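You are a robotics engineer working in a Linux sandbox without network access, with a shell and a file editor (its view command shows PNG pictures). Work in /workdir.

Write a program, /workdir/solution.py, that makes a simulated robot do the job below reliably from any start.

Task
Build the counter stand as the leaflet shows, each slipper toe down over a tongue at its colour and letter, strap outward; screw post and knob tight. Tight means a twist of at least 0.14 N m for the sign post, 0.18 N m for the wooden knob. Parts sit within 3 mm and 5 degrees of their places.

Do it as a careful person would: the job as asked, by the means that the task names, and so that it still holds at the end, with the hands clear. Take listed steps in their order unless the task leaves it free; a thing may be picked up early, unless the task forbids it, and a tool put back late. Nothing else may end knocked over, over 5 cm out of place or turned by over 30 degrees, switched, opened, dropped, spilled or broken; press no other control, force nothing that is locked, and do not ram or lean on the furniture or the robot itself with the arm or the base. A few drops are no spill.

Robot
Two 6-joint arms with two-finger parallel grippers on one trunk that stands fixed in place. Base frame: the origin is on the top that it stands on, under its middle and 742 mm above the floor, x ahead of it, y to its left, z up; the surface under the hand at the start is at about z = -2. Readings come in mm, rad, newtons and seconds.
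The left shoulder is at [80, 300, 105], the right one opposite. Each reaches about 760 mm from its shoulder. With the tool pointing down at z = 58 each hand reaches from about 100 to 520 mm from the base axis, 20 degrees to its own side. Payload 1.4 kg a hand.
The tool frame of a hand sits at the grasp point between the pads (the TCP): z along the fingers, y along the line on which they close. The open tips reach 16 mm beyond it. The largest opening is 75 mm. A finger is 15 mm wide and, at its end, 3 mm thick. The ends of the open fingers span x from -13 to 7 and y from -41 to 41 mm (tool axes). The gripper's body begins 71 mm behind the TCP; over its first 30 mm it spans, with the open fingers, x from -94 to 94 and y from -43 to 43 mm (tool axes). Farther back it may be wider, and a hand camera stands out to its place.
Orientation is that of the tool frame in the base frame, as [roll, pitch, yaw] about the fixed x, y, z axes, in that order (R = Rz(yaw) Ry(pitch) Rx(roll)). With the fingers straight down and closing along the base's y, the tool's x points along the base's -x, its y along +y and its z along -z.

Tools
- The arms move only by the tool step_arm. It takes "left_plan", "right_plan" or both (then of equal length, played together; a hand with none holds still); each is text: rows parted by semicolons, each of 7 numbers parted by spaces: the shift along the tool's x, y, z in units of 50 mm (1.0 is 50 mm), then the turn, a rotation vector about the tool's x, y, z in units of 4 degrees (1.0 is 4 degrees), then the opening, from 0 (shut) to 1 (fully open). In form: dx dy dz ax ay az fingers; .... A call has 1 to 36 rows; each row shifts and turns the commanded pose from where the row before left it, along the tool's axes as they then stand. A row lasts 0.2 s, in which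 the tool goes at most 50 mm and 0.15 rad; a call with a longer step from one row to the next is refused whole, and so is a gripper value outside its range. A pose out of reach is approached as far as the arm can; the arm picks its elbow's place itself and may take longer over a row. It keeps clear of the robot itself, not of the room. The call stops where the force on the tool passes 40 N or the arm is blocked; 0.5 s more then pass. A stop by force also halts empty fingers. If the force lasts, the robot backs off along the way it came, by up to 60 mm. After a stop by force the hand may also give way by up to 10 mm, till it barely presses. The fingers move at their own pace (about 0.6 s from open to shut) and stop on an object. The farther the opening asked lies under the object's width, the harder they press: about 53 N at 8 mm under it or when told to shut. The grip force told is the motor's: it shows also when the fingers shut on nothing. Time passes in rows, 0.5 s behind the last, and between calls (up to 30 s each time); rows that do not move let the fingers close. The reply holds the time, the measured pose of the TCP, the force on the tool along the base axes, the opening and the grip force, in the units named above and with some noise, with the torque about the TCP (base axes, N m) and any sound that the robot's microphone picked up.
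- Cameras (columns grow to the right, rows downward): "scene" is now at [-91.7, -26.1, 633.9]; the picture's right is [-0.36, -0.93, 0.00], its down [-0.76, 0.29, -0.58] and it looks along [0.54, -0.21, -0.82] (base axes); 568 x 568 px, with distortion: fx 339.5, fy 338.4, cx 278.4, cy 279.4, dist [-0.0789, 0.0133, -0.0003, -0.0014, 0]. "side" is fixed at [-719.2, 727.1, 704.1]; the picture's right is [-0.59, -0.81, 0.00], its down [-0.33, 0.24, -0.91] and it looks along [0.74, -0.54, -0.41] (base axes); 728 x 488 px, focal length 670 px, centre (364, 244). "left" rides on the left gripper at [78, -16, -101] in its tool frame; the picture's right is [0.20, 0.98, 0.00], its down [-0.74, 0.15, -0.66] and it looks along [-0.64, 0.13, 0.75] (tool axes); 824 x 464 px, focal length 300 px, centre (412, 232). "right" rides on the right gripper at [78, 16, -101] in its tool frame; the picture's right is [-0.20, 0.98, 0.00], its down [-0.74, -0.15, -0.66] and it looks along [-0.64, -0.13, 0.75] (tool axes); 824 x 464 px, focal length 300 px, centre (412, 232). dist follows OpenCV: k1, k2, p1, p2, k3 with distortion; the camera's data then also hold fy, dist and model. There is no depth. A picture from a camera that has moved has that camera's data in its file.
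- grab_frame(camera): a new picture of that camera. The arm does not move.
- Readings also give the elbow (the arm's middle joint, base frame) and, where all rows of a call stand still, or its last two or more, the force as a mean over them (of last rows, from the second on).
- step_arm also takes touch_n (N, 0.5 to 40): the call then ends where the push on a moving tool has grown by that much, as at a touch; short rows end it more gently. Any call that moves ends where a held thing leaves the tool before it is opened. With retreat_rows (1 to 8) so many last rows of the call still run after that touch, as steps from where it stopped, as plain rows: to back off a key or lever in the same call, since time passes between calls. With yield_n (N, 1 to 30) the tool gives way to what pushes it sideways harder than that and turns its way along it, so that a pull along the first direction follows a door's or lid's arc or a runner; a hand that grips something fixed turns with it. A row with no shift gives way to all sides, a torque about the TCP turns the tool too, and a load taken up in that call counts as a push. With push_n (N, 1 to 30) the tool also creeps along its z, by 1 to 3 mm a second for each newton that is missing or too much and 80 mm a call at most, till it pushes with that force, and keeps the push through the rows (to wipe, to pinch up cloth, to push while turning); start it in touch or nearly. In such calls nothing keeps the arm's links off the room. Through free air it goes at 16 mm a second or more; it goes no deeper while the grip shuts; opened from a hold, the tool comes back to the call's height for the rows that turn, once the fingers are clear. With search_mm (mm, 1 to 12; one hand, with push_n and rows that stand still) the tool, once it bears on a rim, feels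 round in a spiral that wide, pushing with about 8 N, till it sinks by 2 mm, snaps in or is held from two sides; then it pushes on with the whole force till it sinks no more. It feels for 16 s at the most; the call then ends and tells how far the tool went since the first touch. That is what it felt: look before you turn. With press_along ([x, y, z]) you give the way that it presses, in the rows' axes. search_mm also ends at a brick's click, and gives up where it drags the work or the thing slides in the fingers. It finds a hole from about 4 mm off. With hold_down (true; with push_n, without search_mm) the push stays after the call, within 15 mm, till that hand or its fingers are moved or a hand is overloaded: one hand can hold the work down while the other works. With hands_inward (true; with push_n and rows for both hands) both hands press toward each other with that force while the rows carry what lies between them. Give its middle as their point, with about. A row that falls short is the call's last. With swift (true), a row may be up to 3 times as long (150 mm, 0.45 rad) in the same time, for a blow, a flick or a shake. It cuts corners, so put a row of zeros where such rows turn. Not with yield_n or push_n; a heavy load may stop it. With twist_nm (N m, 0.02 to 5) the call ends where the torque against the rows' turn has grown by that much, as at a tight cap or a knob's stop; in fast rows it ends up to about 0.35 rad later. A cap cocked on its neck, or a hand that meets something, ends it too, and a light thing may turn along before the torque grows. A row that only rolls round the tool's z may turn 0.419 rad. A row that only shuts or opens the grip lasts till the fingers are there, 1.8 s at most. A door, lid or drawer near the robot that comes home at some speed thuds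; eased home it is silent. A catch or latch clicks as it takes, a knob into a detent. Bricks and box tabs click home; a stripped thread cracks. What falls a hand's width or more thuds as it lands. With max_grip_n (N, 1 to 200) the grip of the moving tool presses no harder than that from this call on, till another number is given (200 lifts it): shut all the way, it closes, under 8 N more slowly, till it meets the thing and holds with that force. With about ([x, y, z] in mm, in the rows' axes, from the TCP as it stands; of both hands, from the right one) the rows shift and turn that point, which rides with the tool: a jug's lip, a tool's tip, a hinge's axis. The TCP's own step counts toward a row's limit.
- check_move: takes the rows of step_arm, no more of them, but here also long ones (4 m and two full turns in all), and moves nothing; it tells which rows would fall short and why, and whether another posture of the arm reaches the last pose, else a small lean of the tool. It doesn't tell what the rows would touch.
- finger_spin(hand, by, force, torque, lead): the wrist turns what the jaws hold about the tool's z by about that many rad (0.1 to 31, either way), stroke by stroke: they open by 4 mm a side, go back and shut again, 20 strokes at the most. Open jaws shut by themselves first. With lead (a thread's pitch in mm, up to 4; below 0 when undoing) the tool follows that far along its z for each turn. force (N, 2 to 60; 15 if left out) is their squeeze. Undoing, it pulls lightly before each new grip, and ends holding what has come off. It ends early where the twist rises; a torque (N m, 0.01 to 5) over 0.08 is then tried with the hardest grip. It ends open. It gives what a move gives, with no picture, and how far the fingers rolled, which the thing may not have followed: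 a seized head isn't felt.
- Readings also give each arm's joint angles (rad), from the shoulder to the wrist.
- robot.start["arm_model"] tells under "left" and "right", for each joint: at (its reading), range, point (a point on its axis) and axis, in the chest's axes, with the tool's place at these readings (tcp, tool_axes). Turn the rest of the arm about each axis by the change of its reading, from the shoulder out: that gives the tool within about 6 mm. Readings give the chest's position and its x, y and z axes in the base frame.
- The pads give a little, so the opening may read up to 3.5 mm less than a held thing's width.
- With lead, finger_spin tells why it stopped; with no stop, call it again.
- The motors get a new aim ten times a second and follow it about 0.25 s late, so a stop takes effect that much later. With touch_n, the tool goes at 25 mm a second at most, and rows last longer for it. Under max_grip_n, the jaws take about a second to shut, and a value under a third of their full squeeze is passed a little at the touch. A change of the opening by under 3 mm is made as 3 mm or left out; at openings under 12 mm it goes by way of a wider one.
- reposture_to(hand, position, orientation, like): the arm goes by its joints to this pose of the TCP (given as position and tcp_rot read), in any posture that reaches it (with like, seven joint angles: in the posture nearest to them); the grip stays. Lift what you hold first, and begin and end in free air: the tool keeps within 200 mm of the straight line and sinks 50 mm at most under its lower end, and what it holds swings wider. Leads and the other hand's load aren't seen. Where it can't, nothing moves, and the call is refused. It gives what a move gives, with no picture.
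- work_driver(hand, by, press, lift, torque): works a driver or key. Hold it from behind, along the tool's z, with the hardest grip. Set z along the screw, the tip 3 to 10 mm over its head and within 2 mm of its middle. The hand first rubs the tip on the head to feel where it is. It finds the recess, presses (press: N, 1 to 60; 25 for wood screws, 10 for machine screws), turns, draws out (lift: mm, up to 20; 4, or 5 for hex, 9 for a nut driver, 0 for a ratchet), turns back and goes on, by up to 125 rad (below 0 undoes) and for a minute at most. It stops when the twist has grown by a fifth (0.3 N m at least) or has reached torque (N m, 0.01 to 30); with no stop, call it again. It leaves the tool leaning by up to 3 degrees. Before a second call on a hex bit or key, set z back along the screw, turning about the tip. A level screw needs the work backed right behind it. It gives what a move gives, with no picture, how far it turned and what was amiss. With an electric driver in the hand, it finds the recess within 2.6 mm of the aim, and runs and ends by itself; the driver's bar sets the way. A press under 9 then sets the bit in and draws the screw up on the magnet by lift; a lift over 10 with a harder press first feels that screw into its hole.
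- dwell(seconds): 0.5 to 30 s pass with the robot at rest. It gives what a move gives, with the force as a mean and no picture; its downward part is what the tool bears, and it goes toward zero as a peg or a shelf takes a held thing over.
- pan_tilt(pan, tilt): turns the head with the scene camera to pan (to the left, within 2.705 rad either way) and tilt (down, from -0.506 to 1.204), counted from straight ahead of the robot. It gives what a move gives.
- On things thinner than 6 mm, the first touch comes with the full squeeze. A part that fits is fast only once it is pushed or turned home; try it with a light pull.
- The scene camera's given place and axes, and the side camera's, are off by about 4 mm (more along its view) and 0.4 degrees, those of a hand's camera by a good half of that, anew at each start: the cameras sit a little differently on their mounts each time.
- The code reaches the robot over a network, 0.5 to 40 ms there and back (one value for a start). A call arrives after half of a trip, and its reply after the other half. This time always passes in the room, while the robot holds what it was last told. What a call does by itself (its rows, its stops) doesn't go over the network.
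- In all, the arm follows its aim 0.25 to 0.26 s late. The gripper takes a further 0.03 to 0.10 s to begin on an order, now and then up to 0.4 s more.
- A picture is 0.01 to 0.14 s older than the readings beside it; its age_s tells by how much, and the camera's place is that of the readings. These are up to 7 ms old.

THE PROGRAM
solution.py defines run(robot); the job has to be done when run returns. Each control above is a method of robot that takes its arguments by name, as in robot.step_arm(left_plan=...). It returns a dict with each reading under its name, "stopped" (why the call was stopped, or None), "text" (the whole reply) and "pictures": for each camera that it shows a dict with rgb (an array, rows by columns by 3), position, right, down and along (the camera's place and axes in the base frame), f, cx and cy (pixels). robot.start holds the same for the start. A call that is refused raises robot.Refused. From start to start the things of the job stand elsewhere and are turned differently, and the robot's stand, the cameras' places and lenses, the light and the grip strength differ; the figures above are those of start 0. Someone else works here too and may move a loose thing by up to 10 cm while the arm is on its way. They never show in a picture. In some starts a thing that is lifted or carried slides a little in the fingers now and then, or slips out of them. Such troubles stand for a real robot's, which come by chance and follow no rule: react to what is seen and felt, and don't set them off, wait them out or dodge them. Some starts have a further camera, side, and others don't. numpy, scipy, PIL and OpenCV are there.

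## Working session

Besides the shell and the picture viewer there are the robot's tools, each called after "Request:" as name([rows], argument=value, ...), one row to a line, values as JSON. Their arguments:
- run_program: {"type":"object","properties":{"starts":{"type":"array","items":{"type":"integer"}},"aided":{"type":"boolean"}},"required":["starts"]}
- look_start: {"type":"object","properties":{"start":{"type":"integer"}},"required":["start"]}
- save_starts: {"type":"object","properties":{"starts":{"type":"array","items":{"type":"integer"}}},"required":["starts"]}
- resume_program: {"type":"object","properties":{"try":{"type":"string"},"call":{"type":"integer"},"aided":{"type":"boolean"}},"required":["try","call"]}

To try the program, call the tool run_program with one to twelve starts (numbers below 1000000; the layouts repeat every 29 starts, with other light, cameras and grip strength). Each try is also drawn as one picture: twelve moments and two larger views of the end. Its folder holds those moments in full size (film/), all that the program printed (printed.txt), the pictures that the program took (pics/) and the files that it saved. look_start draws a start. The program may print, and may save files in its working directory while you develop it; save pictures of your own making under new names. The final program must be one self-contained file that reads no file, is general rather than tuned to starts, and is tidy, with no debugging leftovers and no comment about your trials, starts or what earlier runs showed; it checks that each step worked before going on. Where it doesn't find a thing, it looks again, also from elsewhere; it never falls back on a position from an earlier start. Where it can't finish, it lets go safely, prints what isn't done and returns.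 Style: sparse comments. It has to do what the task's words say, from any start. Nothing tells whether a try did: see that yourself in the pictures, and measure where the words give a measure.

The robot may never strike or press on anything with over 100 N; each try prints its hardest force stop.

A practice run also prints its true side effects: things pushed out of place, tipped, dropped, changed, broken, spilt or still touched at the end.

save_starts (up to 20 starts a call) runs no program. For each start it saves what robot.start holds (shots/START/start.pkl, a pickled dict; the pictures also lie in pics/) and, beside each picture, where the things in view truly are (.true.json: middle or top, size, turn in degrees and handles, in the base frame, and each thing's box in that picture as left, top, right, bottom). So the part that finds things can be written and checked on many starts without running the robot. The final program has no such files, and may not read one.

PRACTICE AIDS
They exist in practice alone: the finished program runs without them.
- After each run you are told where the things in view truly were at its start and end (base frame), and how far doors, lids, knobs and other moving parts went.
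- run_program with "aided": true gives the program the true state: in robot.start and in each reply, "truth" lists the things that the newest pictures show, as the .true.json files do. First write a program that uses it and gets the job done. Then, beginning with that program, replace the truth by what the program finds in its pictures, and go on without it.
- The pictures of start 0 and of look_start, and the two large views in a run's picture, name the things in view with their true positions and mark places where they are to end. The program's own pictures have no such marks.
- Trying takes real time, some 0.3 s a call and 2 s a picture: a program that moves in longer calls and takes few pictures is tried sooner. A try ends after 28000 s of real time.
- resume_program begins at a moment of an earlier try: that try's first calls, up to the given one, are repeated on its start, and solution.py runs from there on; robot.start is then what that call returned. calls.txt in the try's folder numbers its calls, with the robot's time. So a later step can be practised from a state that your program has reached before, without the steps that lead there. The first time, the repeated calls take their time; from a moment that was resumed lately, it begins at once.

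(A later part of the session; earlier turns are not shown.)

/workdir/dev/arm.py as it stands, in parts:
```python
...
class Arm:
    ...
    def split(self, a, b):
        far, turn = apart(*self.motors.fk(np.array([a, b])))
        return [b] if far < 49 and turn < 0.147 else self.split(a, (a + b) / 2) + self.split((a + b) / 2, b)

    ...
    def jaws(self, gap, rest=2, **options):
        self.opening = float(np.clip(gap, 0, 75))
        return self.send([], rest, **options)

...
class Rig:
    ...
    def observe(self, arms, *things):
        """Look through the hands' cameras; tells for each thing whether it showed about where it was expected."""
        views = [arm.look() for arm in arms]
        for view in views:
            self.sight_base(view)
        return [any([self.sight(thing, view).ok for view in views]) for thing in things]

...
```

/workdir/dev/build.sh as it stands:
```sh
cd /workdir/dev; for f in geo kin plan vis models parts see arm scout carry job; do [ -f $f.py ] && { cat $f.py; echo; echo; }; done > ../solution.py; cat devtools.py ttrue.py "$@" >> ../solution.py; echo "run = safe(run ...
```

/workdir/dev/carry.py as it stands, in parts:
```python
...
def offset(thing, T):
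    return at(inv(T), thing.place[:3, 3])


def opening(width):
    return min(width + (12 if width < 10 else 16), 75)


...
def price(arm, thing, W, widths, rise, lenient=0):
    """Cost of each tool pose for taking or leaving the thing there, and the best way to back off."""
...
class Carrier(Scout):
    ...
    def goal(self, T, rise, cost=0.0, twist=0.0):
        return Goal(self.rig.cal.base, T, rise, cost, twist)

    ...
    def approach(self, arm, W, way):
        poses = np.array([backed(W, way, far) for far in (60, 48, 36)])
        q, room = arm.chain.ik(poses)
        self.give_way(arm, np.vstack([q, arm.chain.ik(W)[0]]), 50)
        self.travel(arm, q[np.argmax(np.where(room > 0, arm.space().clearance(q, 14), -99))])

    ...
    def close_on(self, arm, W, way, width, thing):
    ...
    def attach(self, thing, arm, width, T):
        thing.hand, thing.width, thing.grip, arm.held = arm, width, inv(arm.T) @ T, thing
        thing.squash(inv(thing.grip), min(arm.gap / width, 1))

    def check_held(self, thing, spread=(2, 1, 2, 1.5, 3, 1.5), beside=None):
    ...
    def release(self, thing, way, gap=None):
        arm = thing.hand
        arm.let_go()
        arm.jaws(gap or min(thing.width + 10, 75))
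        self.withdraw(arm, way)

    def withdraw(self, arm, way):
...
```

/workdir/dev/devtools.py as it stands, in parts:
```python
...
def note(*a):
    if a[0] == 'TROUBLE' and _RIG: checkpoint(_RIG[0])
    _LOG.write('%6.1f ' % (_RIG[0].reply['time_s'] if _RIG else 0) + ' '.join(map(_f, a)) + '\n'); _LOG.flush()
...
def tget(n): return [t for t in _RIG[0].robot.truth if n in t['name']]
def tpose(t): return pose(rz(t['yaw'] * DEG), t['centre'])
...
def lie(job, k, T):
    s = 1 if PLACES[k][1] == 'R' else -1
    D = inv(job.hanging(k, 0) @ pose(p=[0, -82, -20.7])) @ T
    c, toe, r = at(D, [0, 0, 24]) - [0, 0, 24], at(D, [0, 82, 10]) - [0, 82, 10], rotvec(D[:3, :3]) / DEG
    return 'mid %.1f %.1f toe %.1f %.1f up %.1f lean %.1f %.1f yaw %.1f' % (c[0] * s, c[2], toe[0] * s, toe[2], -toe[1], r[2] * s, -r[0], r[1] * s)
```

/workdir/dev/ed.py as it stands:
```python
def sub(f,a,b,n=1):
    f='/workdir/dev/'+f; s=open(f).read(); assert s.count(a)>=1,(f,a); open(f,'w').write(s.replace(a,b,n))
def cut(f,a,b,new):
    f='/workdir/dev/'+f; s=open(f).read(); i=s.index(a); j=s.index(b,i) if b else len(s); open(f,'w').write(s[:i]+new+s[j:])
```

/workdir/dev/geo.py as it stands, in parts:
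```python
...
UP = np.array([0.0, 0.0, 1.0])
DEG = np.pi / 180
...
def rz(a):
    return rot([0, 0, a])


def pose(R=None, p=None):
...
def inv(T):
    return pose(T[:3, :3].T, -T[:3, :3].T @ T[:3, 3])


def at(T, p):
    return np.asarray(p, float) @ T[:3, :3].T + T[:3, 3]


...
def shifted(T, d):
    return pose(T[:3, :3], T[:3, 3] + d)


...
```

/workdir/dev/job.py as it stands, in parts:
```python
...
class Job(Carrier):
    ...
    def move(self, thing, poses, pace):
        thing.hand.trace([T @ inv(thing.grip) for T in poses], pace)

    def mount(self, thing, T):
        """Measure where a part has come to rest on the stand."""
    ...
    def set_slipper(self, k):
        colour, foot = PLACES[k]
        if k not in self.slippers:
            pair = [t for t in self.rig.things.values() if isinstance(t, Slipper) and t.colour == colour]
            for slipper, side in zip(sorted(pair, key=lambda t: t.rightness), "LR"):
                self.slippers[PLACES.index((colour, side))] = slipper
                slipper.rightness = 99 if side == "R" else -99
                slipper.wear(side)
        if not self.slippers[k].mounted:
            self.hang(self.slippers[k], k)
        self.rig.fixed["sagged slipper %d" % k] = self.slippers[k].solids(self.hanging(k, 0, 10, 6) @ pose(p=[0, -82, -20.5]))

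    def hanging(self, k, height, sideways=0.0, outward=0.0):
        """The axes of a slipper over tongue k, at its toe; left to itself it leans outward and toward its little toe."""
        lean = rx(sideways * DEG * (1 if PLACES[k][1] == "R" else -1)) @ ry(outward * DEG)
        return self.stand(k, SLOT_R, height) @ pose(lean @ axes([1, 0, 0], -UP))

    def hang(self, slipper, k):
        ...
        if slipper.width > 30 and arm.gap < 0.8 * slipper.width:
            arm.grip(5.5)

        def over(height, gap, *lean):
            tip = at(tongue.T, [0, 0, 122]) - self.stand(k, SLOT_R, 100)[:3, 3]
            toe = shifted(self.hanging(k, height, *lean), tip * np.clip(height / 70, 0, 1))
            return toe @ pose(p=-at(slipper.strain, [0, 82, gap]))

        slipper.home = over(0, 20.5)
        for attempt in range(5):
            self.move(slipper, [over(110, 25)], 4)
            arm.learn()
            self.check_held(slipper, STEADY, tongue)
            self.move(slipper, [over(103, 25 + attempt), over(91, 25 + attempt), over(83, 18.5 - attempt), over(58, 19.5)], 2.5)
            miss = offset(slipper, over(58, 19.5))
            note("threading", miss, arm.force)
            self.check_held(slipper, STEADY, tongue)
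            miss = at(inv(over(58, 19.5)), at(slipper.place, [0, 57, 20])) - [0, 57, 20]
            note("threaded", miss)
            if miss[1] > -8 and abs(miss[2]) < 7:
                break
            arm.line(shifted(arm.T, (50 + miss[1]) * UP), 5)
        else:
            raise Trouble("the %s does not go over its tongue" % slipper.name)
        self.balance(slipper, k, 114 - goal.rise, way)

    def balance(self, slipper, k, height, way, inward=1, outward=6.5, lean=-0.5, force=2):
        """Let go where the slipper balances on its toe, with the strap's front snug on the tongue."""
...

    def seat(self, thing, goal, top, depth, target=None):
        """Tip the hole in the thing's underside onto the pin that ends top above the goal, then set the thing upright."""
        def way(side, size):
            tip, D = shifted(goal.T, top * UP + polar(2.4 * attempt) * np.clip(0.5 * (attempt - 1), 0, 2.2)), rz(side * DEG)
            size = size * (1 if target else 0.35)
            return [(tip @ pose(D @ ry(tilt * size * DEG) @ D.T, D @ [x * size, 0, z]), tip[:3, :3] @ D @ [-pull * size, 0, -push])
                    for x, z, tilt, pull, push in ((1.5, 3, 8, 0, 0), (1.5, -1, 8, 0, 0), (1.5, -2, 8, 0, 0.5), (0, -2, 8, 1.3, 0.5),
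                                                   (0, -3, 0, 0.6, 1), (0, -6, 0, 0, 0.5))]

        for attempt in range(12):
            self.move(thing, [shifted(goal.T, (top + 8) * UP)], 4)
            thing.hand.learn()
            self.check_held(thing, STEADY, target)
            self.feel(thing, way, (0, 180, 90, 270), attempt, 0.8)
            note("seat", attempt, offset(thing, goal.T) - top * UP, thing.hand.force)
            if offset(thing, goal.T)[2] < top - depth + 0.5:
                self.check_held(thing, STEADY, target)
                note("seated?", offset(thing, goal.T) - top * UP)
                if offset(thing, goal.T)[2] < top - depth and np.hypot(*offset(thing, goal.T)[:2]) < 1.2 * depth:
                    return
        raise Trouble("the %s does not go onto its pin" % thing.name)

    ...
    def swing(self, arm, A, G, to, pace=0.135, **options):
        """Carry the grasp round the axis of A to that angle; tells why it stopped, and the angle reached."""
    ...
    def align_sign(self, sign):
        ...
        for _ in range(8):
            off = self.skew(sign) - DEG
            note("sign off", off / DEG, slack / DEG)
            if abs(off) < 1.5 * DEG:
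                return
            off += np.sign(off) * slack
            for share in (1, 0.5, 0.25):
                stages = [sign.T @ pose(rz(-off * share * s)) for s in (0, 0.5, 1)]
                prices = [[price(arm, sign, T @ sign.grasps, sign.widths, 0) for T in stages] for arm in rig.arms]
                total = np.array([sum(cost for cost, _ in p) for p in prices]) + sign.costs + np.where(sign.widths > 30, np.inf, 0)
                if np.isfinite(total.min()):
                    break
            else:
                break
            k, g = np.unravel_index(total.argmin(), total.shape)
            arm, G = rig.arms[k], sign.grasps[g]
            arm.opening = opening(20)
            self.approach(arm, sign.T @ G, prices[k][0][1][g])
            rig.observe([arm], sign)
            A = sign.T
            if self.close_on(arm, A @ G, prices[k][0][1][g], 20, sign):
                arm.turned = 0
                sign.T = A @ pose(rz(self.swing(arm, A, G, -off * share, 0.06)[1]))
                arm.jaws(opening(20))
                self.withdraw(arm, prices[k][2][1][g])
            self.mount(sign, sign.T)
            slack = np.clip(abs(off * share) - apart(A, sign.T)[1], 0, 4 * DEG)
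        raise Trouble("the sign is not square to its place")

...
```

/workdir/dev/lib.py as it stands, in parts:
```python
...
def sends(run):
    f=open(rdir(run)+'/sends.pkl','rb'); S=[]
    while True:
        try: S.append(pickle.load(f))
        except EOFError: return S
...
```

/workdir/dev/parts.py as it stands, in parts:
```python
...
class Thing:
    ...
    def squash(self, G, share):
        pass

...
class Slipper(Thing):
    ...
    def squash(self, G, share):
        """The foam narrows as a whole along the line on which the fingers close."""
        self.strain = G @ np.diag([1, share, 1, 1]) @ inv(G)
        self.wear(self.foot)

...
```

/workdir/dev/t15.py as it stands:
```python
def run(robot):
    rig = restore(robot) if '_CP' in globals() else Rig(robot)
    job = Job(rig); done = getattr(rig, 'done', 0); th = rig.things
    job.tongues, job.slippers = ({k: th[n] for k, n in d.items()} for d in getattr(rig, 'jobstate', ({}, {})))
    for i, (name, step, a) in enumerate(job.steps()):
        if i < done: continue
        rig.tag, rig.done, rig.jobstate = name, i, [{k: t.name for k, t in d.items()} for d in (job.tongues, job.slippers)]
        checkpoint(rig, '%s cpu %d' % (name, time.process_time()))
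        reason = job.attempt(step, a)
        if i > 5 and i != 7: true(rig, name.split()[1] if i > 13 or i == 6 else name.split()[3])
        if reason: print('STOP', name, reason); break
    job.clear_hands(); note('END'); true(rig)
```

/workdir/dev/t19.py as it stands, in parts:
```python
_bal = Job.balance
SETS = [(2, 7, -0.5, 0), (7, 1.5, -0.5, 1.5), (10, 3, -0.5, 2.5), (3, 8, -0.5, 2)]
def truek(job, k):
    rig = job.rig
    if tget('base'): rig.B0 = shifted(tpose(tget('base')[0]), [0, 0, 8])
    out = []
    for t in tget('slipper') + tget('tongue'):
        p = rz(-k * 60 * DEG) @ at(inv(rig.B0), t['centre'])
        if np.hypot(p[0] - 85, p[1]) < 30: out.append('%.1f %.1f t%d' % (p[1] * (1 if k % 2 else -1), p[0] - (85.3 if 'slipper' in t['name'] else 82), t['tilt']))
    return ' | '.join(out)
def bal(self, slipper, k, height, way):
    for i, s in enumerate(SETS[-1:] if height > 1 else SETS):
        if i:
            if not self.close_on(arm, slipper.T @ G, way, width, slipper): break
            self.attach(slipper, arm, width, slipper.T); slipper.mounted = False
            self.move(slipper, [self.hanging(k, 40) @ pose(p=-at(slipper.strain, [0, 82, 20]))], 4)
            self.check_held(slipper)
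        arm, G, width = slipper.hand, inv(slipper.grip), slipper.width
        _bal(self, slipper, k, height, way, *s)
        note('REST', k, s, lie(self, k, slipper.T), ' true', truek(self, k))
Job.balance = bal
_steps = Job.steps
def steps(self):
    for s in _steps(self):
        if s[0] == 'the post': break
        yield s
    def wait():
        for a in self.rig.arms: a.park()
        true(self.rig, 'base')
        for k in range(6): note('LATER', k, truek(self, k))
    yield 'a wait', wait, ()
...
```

```bash
cd /workdir/dev; grep "lowered\|REST\|LATER\|TROUBLE" ../runs/037_start68/log.txt | cut -c1-150
```

```text
 613.4 lowered 1 0 18.40 12.60 mid 2.2 15.3 toe 2.9 5.6 up 0.3 lean -0.6 6.9 yaw 0.3 [-6.0 2.2 -2.3]
 617.9 REST 5 (2, 7, -0.5, 0) mid 3.5 9.5 toe 2.0 0.0 up -1.0 lean 0.9 6.7 yaw 0.7  true 3.4 9.9 t97 | -0.2 3.0 t3
 633.8 lowered 1 0 18.40 14.00 mid 0.7 2.3 toe 1.6 0.2 up 1.2 lean -0.6 1.4 yaw 0.1 [3.1 0.0 -1.1]
 637.3 REST 5 (7, 1.5, -0.5, 1.5) mid -9.4 2.4 toe 7.1 2.2 up -0.9 lean -11.6 0.1 yaw 0.0  true -9.8 2.5 t90 | -0.6 0.2 t1
 655.4 lowered 1 0 18.40 13.60 mid 1.5 4.6 toe 2.6 0.9 up 3.2 lean -0.7 2.6 yaw -0.1 [-4.0 1.7 -2.0]
 658.9 REST 5 (10, 3, -0.5, 2.5) mid -1.7 8.4 toe 0.8 0.9 up -0.9 lean -1.3 5.3 yaw -2.2  true -1.0 9.1 t95 | 0.4 2.2 t3
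 677.7 lowered 1 0 18.40 13.60 mid 1.5 13.5 toe 2.2 2.1 up 1.9 lean -0.6 8.1 yaw 0.4 [-6.8 3.6 -2.6]
 681.6 REST 5 (3, 8, -0.5, 2) mid -1.0 8.5 toe 2.2 -2.6 up -0.9 lean -2.4 7.9 yaw 0.7  true -1.0 9.1 t98 | -0.2 3.0 t3
 734.8 lowered 1 0 57.00 57.70 mid 0.1 7.6 toe 1.0 -1.8 up 4.8 lean -0.6 6.7 yaw -0.1 [3.4 -2.9 -1.6]
 738.2 REST 4 (2, 7, -0.5, 0) mid 12.2 8.5 toe 0.4 -1.3 up -0.7 lean 8.5 6.9 yaw -0.7  true 14.0 9.7 t97 | 3.4 2.0 t5
 756.0 lowered 1 0 57.00 57.70 mid 0.8 -3.9 toe 2.0 -6.0 up 2.6 lean -0.8 1.5 yaw -0.1 [4.8 -4.3 -1.4]
 759.5 REST 4 (7, 1.5, -0.5, 1.5) mid -0.0 8.6 toe 1.6 -1.7 up 0.1 lean -1.1 7.4 yaw -0.2  true 1.0 9.6 t98 | -0.1 2.7 t3
 759.5 TROUBLE out of the right arm's reach
 840.2 lowered 1 0 54.00 52.80 mid -2.2 6.9 toe -1.9 -2.8 up 3.7 lean -0.2 6.9 yaw 0.1 [-4.9 -1.3 -0.5]
 844.1 REST 0 (2, 7, -0.5, 0) mid -2.1 9.3 toe -0.9 -1.1 up -0.4 lean -0.6 7.4 yaw -0.7  true -2.4 9.7 t98 | -0.7 2.7 t3
 861.8 lowered 0.60 0 54.00 44.40 mid -1.5 -4.0 toe -0.7 -5.0 up 1.1 lean -0.5 0.7 yaw -0.1 [-2.6 0.6 -1.1]
 865.3 REST 0 (7, 1.5, -0.5, 1.5) mid -3.3 6.7 toe -0.1 0.3 up -0.2 lean -2.1 4.5 yaw -0.8  true -2.8 6.7 t95 | -0.8 1.7 t1
 883.1 lowered 0 0 54.00 44.40 mid -0.9 -0.3 toe -0.2 -0.3 up 2.4 lean -0.5 -0.0 yaw -0.0 [-0.8 0.8 1.7]
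 886.6 REST 0 (10, 3, -0.5, 2.5) mid -4.6 9.4 toe 0.8 1.0 up -0.4 lean -3.7 6.0 yaw -0.6  true -4.4 9.9 t96 | -0.7 2.7 t3
 906.2 lowered 1 0 54.00 51.10 mid -0.9 8.5 toe -0.4 -2.5 up 5.0 lean -0.3 7.8 yaw 0.0 [-4.7 -1.0 -1.5]
 910.1 REST 0 (3, 8, -0.5, 2) mid -0.8 9.3 toe -0.2 -0.2 up -0.4 lean -0.5 6.7 yaw -0.0  true -0.5 9.5 t97 | 0.3 2.6 t3
1007.8 lowered 1 0 18.40 12.60 mid -0.3 14.4 toe 0.9 4.8 up 0.5 lean -0.8 6.8 yaw -0.2 [4.8 -5.7 0.1]
1011.3 REST 1 (2, 7, -0.5, 0) mid 2.3 7.1 toe 0.6 0.1 up 0.4 lean 1.0 4.9 yaw 1.1  true 2.6 10.3 t96 | -0.8 3.1 t3
1029.5 lowered 1 0 18.40 14.30 mid 0.7 4.0 toe 1.5 2.6 up -0.8 lean -0.6 1.0 yaw 0.2 [-4.3 4.7 0.1]
1033.0 REST 1 (7, 1.5, -0.5, 1.5) mid -10.5 2.5 toe 0.6 0.5 up -0.1 lean -7.7 1.5 yaw -0.1  true -11.3 3.2 t92 | -2.4 -0.6 t2
1051.5 lowered 1 0 18.40 14.00 mid -0.8 3.1 toe -0.6 -0.2 up 4.1 lean -0.2 2.3 yaw 0.1 [-0.1 0.9 1.4]
1055.0 REST 1 (10, 3, -0.5, 2.5) mid -0.2 6.5 toe 0.8 1.0 up -0.1 lean -0.9 3.9 yaw 0.7  true -0.8 7.4 t94 | -0.3 1.8 t1
1073.4 lowered 1 0 18.40 14.30 mid -0.4 14.3 toe 0.4 4.1 up -0.3 lean -0.6 7.2 yaw 0.1 [3.8 -2.9 -1.1]
1076.9 REST 1 (3, 8, -0.5, 2) mid 3.1 7.8 toe 0.4 -2.0 up 0.4 lean 2.0 7.0 yaw -0.2  true 2.2 9.4 t98 | -0.8 3.1 t3
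1214.3 lowered 1 0 18.40 12.60 mid -0.9 13.9 toe -0.3 4.6 up 2.1 lean -0.5 6.6 yaw 0.2 [3.2 0.0 -1.4]
1217.8 REST 2 (2, 7, -0.5, 0) mid -8.7 9.2 toe 1.0 1.0 up -0.6 lean -7.1 5.7 yaw 1.2  true -8.4 9.9 t96 | 0.2 3.0 t3
1235.6 lowered 1 0 18.40 14.00 mid 0.5 2.7 toe 1.7 0.8 up 1.1 lean -0.8 1.4 yaw -0.3 [-0.2 -0.3 2.1]
1239.1 REST 2 (7, 1.5, -0.5, 1.5) mid -12.1 5.5 toe 2.0 -0.7 up -0.6 lean -9.7 4.5 yaw -1.4  true -11.6 7.3 t95 | -1.8 2.0 t3
1257.7 lowered 1 0 18.40 13.60 mid -0.2 3.8 toe 0.7 0.4 up 0.4 lean -0.6 2.4 yaw -0.2 [-0.1 0.0 2.0]
1261.2 REST 2 (10, 3, -0.5, 2.5) mid 0.2 7.8 toe 1.8 1.1 up -0.8 lean -0.8 4.7 yaw -1.2  true 1.0 9.1 t95 | 1.0 2.4 t2
1279.6 lowered 1 0 18.40 14.00 mid -1.5 15.5 toe -0.7 4.9 up 0.2 lean -0.6 7.5 yaw -0.0 [3.2 -0.3 0.1]
1283.1 REST 2 (3, 8, -0.5, 2) mid -3.5 9.2 toe 3.0 -1.5 up -0.6 lean -4.6 7.6 yaw 0.1  true -2.6 9.3 t98 | 0.2 3.0 t3
1372.4 lowered 1 0 54.00 53.50 mid 0.2 8.6 toe 1.3 -1.0 up 1.0 lean -0.7 6.8 yaw -0.0 [3.9 0.3 1.8]
1375.9 REST 3 (2, 7, -0.5, 0) mid -0.4 7.9 toe 0.3 -0.9 up -1.0 lean -0.3 6.2 yaw -1.0  true -1.5 9.2 t97 | -0.3 2.6 t3
1393.8 lowered 1 0 54.00 53.50 mid -1.2 -2.2 toe -0.6 -3.8 up -1.0 lean -0.5 1.1 yaw 0.3 [-1.6 0.4 0.1]
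1397.3 REST 3 (7, 1.5, -0.5, 1.5) mid 12.4 -1.2 toe -1.6 -1.5 up -1.4 lean 10.1 0.1 yaw -1.4  true 12.8 -1.1 t90 | 3.4 -3.0 t5
1415.4 lowered 1 0 54.00 53.90 mid -0.2 -1.9 toe 0.7 -5.6 up 1.0 lean -0.7 2.6 yaw 0.1 [4.6 1.5 1.4]
1418.9 REST 3 (10, 3, -0.5, 2.5) mid -0.4 -0.3 toe 0.7 -3.0 up -0.9 lean -0.5 1.9 yaw -1.7  true -0.4 0.3 t92 | -0.7 -2.5 t3
1437.6 lowered 1 0 54.00 44.80 mid 0.6 9.6 toe 1.9 -1.4 up 2.7 lean -0.9 7.8 yaw -0.1 [3.2 -0.2 1.8]
1441.0 REST 3 (3, 8, -0.5, 2) mid -0.6 10.0 toe 1.4 -0.2 up -0.2 lean -1.2 7.3 yaw -1.1  true -0.7 10.3 t96 | -0.3 2.6 t3
1454.2 LATER 0 -0.5 9.5 t98 | 0.3 2.6 t3
1454.2 LATER 1 3.5 9.9 t98 | -0.8 3.1 t3
1454.2 LATER 2 -2.6 9.3 t98 | 0.2 3.0 t3
1454.2 LATER 3 -0.7 10.3 t96 | -0.3 2.6 t3
1454.2 LATER 4 1.0 9.6 t98 | -0.1 2.7 t3
1454.2 LATER 5 -1.0 9.1 t98 | -0.2 3.0 t3
```

```bash
cd /workdir/runs; for d in 027* 028* 035* 036* 037*; do echo $d $(stat -c %y $d/log.txt | cut -c12-19) $(stat -c %y $d/film.png | cut -c12-19) $(tail -1 $d/log.txt | cut -c1-7); done; grep -h "closed" 035*/log.txt 037*/log.txt | awk '$4>17 && $4!=25 && $4!=20 && $4!=32 {printf "%s/%s/%s  ", $3,$4,$5}'; cd ../dev; python3 - <<'E'
from lib import *
S=sends('037_start68')
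for s in S:
    if 370<s['n']<410: print(s['n'],s['arm'],len(s['aims']),s['o'],s['gap'],s['stop'],[l for l in s['text'].split('\n') if s['arm']+'_finger_force' in l])
E
```

```text
027_start10 03:54:28 00:00:00 770.0
027_start15 03:58:23 00:00:00 923.5
027_start20 03:51:01 00:00:00 655.4
027_start22 03:52:47 00:00:00 683.9
027_start4 03:52:33 00:00:00
027_start5 03:56:57 00:00:00 857.5
028_start20 04:35:00 00:00:00 1389.7
028_start34 04:40:02 00:00:00 1421.2
028_start39 05:05:59 00:00:00 2275.3
028_start4 06:09:43 00:00:00 4135.9
028_start44 04:20:30 00:00:00
028_start51 05:13:39 00:00:00 2475.3
035_start63 08:35:09 00:00:00 1854.1
035_start68 08:42:16 00:00:00 2101.6
035_start73 08:41:12 00:00:00 2126.3
035_start78 08:37:58 00:00:00 1910.9
036_start68 09:32:06 00:00:00 1979.1
037_start68 09:58:44 00:00:00 1456.3
34.80/36/58.00  35.00/36/57.80  34.80/36/57.70  35.00/36/57.90  47.50/57.00/5.00  17.80/18.40/9.80  48.00/57.00/6.00  17.00/18.40/6.00  47.50/57.00/6.60  38.40/54.00/9.90  50.20/57.00/4.70  16.60/18.40/7.80  44.60/54.00/4.20  48.00/57.00/5.70  16.60/18.40/7.40  35.00/36/51.80  35.00/36/52.00  46.50/55.50/5.40  17.50/18.40/6.70  49.00/57.00/5.10  53.90/64.00/4.30  38.80/54.00/6.60  53.20/64.00/4.70  16.40/18.40/6.50  42.70/54.00/6.40  46.50/64.00/6.60  16.80/18.40/8.30  47.20/57.00/5.80  17.50/18.40/8.80  49.30/50/52.00  35.00/36/52.50  35.00/36/53.10  35.00/36/53.10  35.00/36/53.00  50.80/57.00/5.30  17.20/18.40/10.40  48.50/57.00/6.80  16.00/18.40/8.30  51.50/57.00/4.80  16.80/18.40/8.80  45.20/54.00/5.40  51.50/57.00/4.20  40.50/54.00/5.20  51.00/57.00/4.90  16.50/18.40/9.20  35.10/36/51.90  34.90/36/51.60  53.80/64.00/4.70  38.90/54.00/7.40  48.90/57.00/4.70  17.00/18.40/4.80  47.70/57.00/5.60  18.10/18.40/9.10  13.00/18.40/9.60  61.50/64.00/5.90  39.90/54.00/7.30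  53.30/64.00/5.20  38.40/54.00/9.40  47.50/57.00/5.60  17.80/18.40/5.80  47.20/55.50/5.00  17.80/18.40/10.10  13.60/18.40/7.00  13.30/18.40/6.70  13.30/18.40/7.60  47.90/57.00/4.90  57.70/57.00/10.70  53.20/64.00/5.20  39.20/54.00/5.60  44.40/54.00/4.50  44.40/54.00/4.50  41.60/54.00/6.50  53.20/64.00/4.80  16.40/18.40/7.40  14.70/18.40/6.40  14.00/18.40/7.10  14.30/18.40/5.30  43.80/54.00/4.90  49.00/64.00/5.60  16.80/18.40/6.60  14.00/18.40/5.20  13.30/18.40/7.60  13.60/18.40/6.10  53.20/64.00/5.00  41.30/54.00/4.90  53.50/54.00/6.10  53.50/54.00/8.20  44.80/54.00/5.60  371 right 5 {} 13.6 None ['right_finger_force: 6.4']
372 right 0 {} 28.7 None ['right_finger_force: 0.0']
373 right 8 {} 28.7 None ['right_finger_force: 0.1']
376 right 9 {} 28.7 None ['right_finger_force: 0.0']
377 right 4 {} 28.7 None ['right_finger_force: 0.1']
378 right 0 {'max_grip_n': 6.5} 13.3 None ['right_finger_force: 7.6']
379 right 13 {} 13.3 None ['right_finger_force: 7.3']
382 right 15 {} 13.3 None ['right_finger_force: 7.3']
383 right 0 {'max_grip_n': 2} 13.6 None ['right_finger_force: 6.1']
384 right 9 {} 13.6 None ['right_finger_force: 5.1']
385 right 0 {} 28.7 None ['right_finger_force: 0.0']
386 right 8 {} 28.7 None ['right_finger_force: 0.2']
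394 right 26 {} 73.1 None ['right_finger_force: 0.0']
398 right 9 {} 73.1 None ['right_finger_force: 0.1']
399 right 5 {} 73.1 None ['right_finger_force: 0.0']
400 right 0 {'max_grip_n': 6.5} 47.9 None ['right_finger_force: 4.9']
401 right 0 {'max_grip_n': 9} 45.8 None ['right_finger_force: 8.1']
402 right 5 {} 45.8 None ['right_finger_force: 7.4']
404 right 34 {} 45.8 None ['right_finger_force: 7.5']
406 left 27 {} 71.8 None ['left_finger_force: 0.2']
409 right 5 {} 45.8 None ['right_finger_force: 7.7']
```

```bash
cd /workdir/dev
cat > e.py <<'E'
from ed import *
cut('job.py','        self.balance(slipper','    def seat(','''        height = 114 - goal.rise
        self.move(slipper, [over((58 + height) / 2, 20), over(height + 2, 20.5)], 4)
        if height:
            self.release(slipper, way)
            return self.mount(slipper, slipper.home)
        self.wedge(slipper, k, way)

    def poised(self, slipper, k, height=0.0, inward=0.0, outward=0.0):
        return self.hanging(k, height, -0.5, outward) @ pose(p=-at(slipper.strain, [0, 82, 20.7 + inward]))

    def wedge(self, slipper, k, way, inward=10, lever=3, outward=3, pinch=1.5):
        """Draw the toe inward till the strap is snug on the tongue, which then keeps the slipper upright."""
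        arm = slipper.hand
        if arm.gap < slipper.width - 3:
            self.move(slipper, [self.poised(slipper, k, -1.5)], 2)
            arm.jaws(slipper.width - pinch)
        slipper.squash(np.eye(4), 1)
        self.move(slipper, [self.poised(slipper, k, 0, inward, lever), self.poised(slipper, k, -3, inward, outward)], 2)
        note("lowered", slipper.width, arm.gap, arm.squeeze, lie(self, k, slipper.place))
        self.release(slipper, way)
        self.mount(slipper, self.poised(slipper, k))

    def retake(self, slipper, k):
        """Take a hung slipper by its heel; gives the way to back off, or None if no hand can."""
        stages = [slipper.T, self.poised(slipper, k), self.poised(slipper, k, -3, 10, 3)]
        heel = np.flatnonzero((slipper.grasps[:, 1, 3] < -25) & (slipper.costs < 1))
        prices = [[price(arm, slipper, T @ slipper.grasps[heel], slipper.widths[heel], 0) for T in stages] for arm in self.rig.arms]
        total = np.array([sum(cost for cost, _ in p) for p in prices]) + 3 * (slipper.widths[heel] < 30)
        a, g = np.unravel_index(total.argmin(), total.shape)
        note("RETAKE", a, heel[g], total.min())
        if np.isinf(total[a, g]):
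            return None
        arm, G, width = self.rig.arms[a], slipper.grasps[heel[g]], slipper.widths[heel[g]]
        arm.opening = opening(width)
        self.approach(arm, slipper.T @ G, prices[a][0][1][g])
        self.mount(slipper, slipper.T)
        if self.close_on(arm, slipper.T @ G, prices[a][0][1][g], width, slipper):
            self.attach(slipper, arm, width, slipper.T)
            self.check_held(slipper)
            return prices[a][2][1][g]

''')
cut('t19.py','_bal =','def truek','''_bal = Job.wedge
SETS = [(10, 3, 3, 1.5), (13, 4.5, 4.5, 1.5), (10, 8, 3, 1.5), (10, 2, 2, 1.5), (12, 9, 4, 0.5), (12, 9, 4, 2.5), (14, 6, 4, 1)]
''')
cut('t19.py','def bal(','_steps =','''def bal(self, slipper, k, way):
    for i, s in enumerate(SETS):
        if i:
            if not self.close_on(arm, slipper.T @ G, way, width, slipper): break
            self.attach(slipper, arm, width, slipper.T); slipper.mounted = False
            self.move(slipper, [self.poised(slipper, k, 4)], 4)
            self.check_held(slipper)
        arm, G, width = slipper.hand, inv(slipper.grip), slipper.width
        _bal(self, slipper, k, way, *s)
        note('REST', k, s, lie(self, k, slipper.T), ' true', truek(self, k))
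Job.wedge = bal
''')
sub('t19.py',"if s[0] == 'the post': break","if 'slipper at purple' in s[0]: break")
E
python3 e.py; sh build.sh cp.py t15.py t19.py
```

```text
(no output)
```

Request:
resume_program(try="035_start68", call=289, aided=true)

```text
start 68: the program ran to its end; ended at 825 s after 181 calls; force stops 0; side effects: none; picture: runs/038_start68/film.png
truly, at the start (base frame, mm): stand base middle [551.0, -207.0, 16.0], turned 7.0 degrees; small orange right-foot slipper middle [373.0, -504.0, 20.0], turned 16.0 degrees; small orange left-foot slipper middle [445.0, 118.0, 20.0], turned -178.0 degrees; small purple right-foot slipper middle [183.0, 143.0, 20.0], turned 13.0 degrees; small purple left-foot slipper middle [608.0, -578.0, 20.0], turned 98.0 degrees; small teal right-foot slipper middle [170.0, -653.0, 20.0], turned 46.0 degrees; small teal left-foot slipper middle [324.0, 134.0, 20.0], turned -173.0 degrees; wooden tongue middle [173.0, -116.0, 62.0], turned -74.0 degrees; wooden tongue middle [205.0, -107.0, 62.0], turned -74.0 degrees; wooden tongue middle [244.0, -95.0, 62.0], turned -74.0 degrees; wooden tongue middle [288.0, -82.0, 62.0], turned -74.0 degrees; wooden tongue middle [326.0, -71.0, 62.0], turned -74.0 degrees; wooden tongue middle [359.0, -61.0, 62.0], turned -74.0 degrees; stand sign middle [253.0, -234.0, 21.0], turned -140.0 degrees; sign post middle [579.0, -414.0, 136.0], turned -73.0 degrees; wooden knob middle [277.0, -340.0, 10.0], turned 154.0 degrees
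truly, at the end (base frame, mm): stand base middle [551.0, -207.0, 16.0], turned 7.0 degrees; small orange right-foot slipper middle [515.0, -294.0, 102.0], turned 158.0 degrees; small orange left-foot slipper middle [611.0, -274.0, 103.0], turned -143.0 degrees; small purple right-foot slipper middle [183.0, 143.0, 20.0], turned 13.0 degrees; small purple left-foot slipper middle [608.0, -578.0, 20.0], turned 98.0 degrees; small teal right-foot slipper middle [170.0, -653.0, 20.0], turned 46.0 degrees; small teal left-foot slipper middle [324.0, 134.0, 20.0], turned -173.0 degrees; wooden tongue middle [632.0, -197.0, 63.0], turned -83.0 degrees; wooden tongue middle [583.0, -133.0, 63.0], turned 157.0 degrees; wooden tongue middle [601.0, -272.0, 63.0], turned -145.0 degrees; wooden tongue middle [518.0, -285.0, 63.0], turned 157.0 degrees; wooden tongue middle [470.0, -217.0, 63.0], turned -84.0 degrees; wooden tongue middle [503.0, -141.0, 63.0], turned -143.0 degrees; stand sign middle [253.0, -234.0, 21.0], turned -140.0 degrees; sign post middle [579.0, -414.0, 136.0], turned -73.0 degrees; wooden knob middle [277.0, -340.0, 10.0], turned 154.0 degrees
CRASH Traceback (most recent call last):
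  File "solution.py", line 2750, in g
    try: f(robot)
         ~^^^^^^^
  File "solution.py", line 2806, in run
    if i > 5 and i != 7: true(rig, name.split()[1] if i > 13 or i == 6 else name.split()[3])
                                                                            ~~~~~~~~~~~~^^^
IndexError: list index out of range
```

```bash
cd /workdir/dev; grep "lowered\|REST\|TROUBLE" ../runs/038_start68/log.txt | cut -c8-150
```

```text
lowered 18.40 16.80 1.10 mid 2.1 -2.6 toe 3.2 -6.1 up -0.1 lean -0.8 2.4 yaw 0.1
REST 5 (10, 3, 3, 1.5) mid 9.4 0.4 toe -0.2 -0.1 up -1.0 lean 6.9 0.2 yaw -1.2  true 10.4 -1.1 t90 | 1.8 -3.0 t4
lowered 18.40 16.80 0.80 mid 1.1 -3.7 toe 2.1 -9.9 up -0.7 lean -0.7 4.3 yaw -0.1
REST 5 (13, 4.5, 4.5, 1.5) mid 9.1 5.4 toe 0.9 0.5 up -1.0 lean 6.5 3.2 yaw -3.5  true 9.8 4.7 t93 | 1.6 0.6 t2
lowered 18.40 16.80 1.40 mid 3.4 -3.1 toe 5.3 -6.1 up 4.2 lean -1.4 2.2 yaw 0.3
REST 5 (10, 8, 3, 1.5) mid 8.6 2.5 toe 1.0 0.5 up -1.0 lean 5.7 1.3 yaw -1.9  true 9.4 1.9 t91 | 1.4 -0.8 t1
lowered 18.40 16.80 0.90 mid 3.4 -3.1 toe 5.0 -5.1 up 2.5 lean -1.1 1.4 yaw -0.0
REST 5 (10, 2, 2, 1.5) mid 9.2 1.0 toe 1.5 0.8 up -1.0 lean 5.7 0.0 yaw -1.8  true 10.6 0.3 t90 | 2.6 -2.4 t3
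lowered 18.40 17.80 0.70 mid 4.1 -2.9 toe 6.0 -7.7 up 4.2 lean -1.4 3.3 yaw 0.3
REST 5 (12, 9, 4, 0.5) mid 8.7 2.6 toe -7.6 1.5 up -1.6 lean 12.2 0.4 yaw -4.0  true 9.4 1.9 t90 | 1.0 1.4 t2
lowered 18.40 15.00 4.00 mid 4.1 -2.0 toe 6.3 -6.7 up 5.1 lean -1.6 3.3 yaw 0.2
REST 5 (12, 9, 4, 2.5) mid -13.2 7.4 toe 2.9 1.1 up -0.9 lean -11.4 4.5 yaw -0.5  true -12.0 7.1 t94 | -2.6 1.2 t3
lowered 18.40 17.50 0.60 mid 3.4 -4.7 toe 4.9 -9.4 up 3.9 lean -1.1 3.3 yaw 0.3
REST 5 (14, 6, 4, 1) mid 5.2 2.3 toe -0.2 -1.5 up -0.8 lean 3.8 2.7 yaw -0.4  true 7.2 1.5 t93 | 0.6 -1.4 t2
lowered 57.00 57.70 10.90 mid -3.2 -5.4 toe -2.0 -9.7 up -0.6 lean -0.9 3.1 yaw 0.2
REST 4 (10, 3, 3, 1.5) mid -2.3 9.1 toe -1.7 -1.3 up -0.6 lean 0.1 7.3 yaw -2.1  true -0.9 8.9 t97 | -0.1 2.7 t3
TROUBLE out of the right arm's reach
```

```bash
cd /workdir/dev
cat > e.py <<'E'
from ed import *
cut('job.py','        height = 114 - goal.rise','    def seat(','''        self.move(slipper, [over((172 - goal.rise) / 2, 20)], 4)
        self.poise(slipper, k, way, 112 - goal.rise)

    def poised(self, k, height=0.0, share=1.0, sideways=0.0):
        """Balanced on its toe and leaning lightly on the tongue, a slipper does not tip sideways."""
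        return self.hanging(k, height, sideways - 0.7, 4.2 * share) @ pose(p=[0, -82, -18.5])

    def poise(self, slipper, k, way, height, sideways=0.0):
        ends = np.array([self.poised(k, height, share, sideways) for share in (1, 0.7, 0.4, 0)])
        costs = price(slipper.hand, slipper, ends @ inv(slipper.grip), np.full(len(ends), slipper.width), 0, 2)[0]
        end = ends[np.argmax(np.r_[np.isfinite(costs[:-1]), True])]
        self.move(slipper, [shifted(end, 4 * UP), end], 3)
        note("lowered", slipper.width, slipper.hand.gap, lie(self, k, slipper.place))
        self.release(slipper, way)
        self.mount(slipper, self.poised(k))
        note("REST", k, lie(self, k, slipper.T), " true", truek(self, k))

    def straighten(self, slipper, k):
        """Take a slipper that has tipped sideways by its heel and poise it anew; tells whether that was tried."""
        askew = offset(slipper, self.poised(k))[0] * (1 if slipper.foot == "R" else -1)
        if abs(askew) < 5:
            return False
        heel = (slipper.grasps[:, 1, 3] < -10) & (slipper.costs < 1)
        grasps, widths = slipper.grasps[heel], slipper.widths[heel]
        choice = self.regrasp(slipper, [slipper.T, self.poised(k, 4), self.poised(k, -2)], grasps, widths, 2.0 * (widths < 30))
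        if choice:
            arm, g, (way, *_, back) = choice
            note("RETAKE", arm.name, widths[g], askew)
            self.mount(slipper, slipper.T)
            if self.close_on(arm, slipper.T @ grasps[g], way, widths[g], slipper):
                self.attach(slipper, arm, widths[g], slipper.T)
                self.check_held(slipper)
                self.poise(slipper, k, back, -2, -0.5 * np.sign(askew))
        return bool(choice)

    def regrasp(self, thing, stages, grasps, widths, costs):
        """Bring up the hand best suited to lead a mounted thing through the stages; gives it, its grasp and its ways."""
        prices = np.array([[price(arm, thing, T @ grasps, widths, 0) for T in stages] for arm in self.rig.arms])
        total = prices[:, :, 0].sum(1) + costs
        k, g = np.unravel_index(total.argmin(), total.shape)
        if np.isinf(total[k, g]):
            return None
        arm, ways = self.rig.arms[k], prices[k, :, 1, g]
        arm.opening = opening(widths[g])
        self.approach(arm, stages[0] @ grasps[g], ways[0])
        return arm, g, ways

''')
cut('job.py','        if not self.slippers[k].mounted:','    def hanging(','''        if not self.slippers[k].mounted:
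            self.hang(self.slippers[k], k)
        for _ in range(3):
            if not self.straighten(self.slippers[k], k):
                break

''')
sub('job.py','"""The axes of a slipper over tongue k, at its toe; left to itself it leans outward and toward its little toe."""','"""The axes of a slipper over tongue k, at its toe, when it leans toward its little toe and outward."""')
sub('job.py','slipper.home = over(0, 20.5)','slipper.home = self.poised(k)')
cut('job.py','                prices = [[price(arm, sign','            self.mount(sign, sign.T)\n            slack','''                choice = self.regrasp(sign, stages, sign.grasps, sign.widths, np.where(sign.widths > 30, np.inf, sign.costs))
                if choice:
                    break
            else:
                break
            arm, g, (way, _, back) = choice
            rig.observe([arm], sign)
            A, G = sign.T, sign.grasps[g]
            if self.close_on(arm, A @ G, way, 20, sign):
                arm.turned = 0
                sign.T = A @ pose(rz(self.swing(arm, A, G, -off * share, 0.06)[1]))
                arm.jaws(opening(20))
                self.withdraw(arm, back)
''')
E
python3 e.py; cat >> devtools.py <<'E'
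def truek(job, k):
    rig = job.rig
    if not rig.robot.truth: return ''
    if tget('base'): rig.B0 = shifted(tpose(tget('base')[0]), [0, 0, 8])
    out = []
    for t in (tget('slipper') + tget('tongue')) * hasattr(rig, 'B0'):
        p = rz(-k * 60 * DEG) @ at(inv(rig.B0), t['centre'])
        if np.hypot(p[0] - 85, p[1]) < 30: out.append('%.1f %.1f t%d' % (p[1] * (1 if k % 2 else -1), p[0] - (85.3 if 'slipper' in t['name'] else 82), t['tilt']))
    return ' | '.join(out)
E
sed -n '/def align_sign/,/def move_aside/p' job.py; sh build.sh t15.py
```

```text
    def align_sign(self, sign):
        """Turn the sign to a degree short of its place, since tightening the knob takes it along a little."""
        rig, slack = self.rig, 0.0
        for _ in range(8):
            off = self.skew(sign) - DEG
            note("sign off", off / DEG, slack / DEG)
            if abs(off) < 1.5 * DEG:
                return
            off += np.sign(off) * slack
            for share in (1, 0.5, 0.25):
                stages = [sign.T @ pose(rz(-off * share * s)) for s in (0, 0.5, 1)]
                choice = self.regrasp(sign, stages, sign.grasps, sign.widths, np.where(sign.widths > 30, np.inf, sign.costs))
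                if choice:
                    break
            else:
                break
            arm, g, (way, _, back) = choice
            rig.observe([arm], sign)
            A, G = sign.T, sign.grasps[g]
            if self.close_on(arm, A @ G, way, 20, sign):
                arm.turned = 0
                sign.T = A @ pose(rz(self.swing(arm, A, G, -off * share, 0.06)[1]))
                arm.jaws(opening(20))
                self.withdraw(arm, back)
            self.mount(sign, sign.T)
            slack = np.clip(abs(off * share) - apart(A, sign.T)[1], 0, 4 * DEG)
        raise Trouble("the sign is not square to its place")

    def move_aside(self, thing):
```

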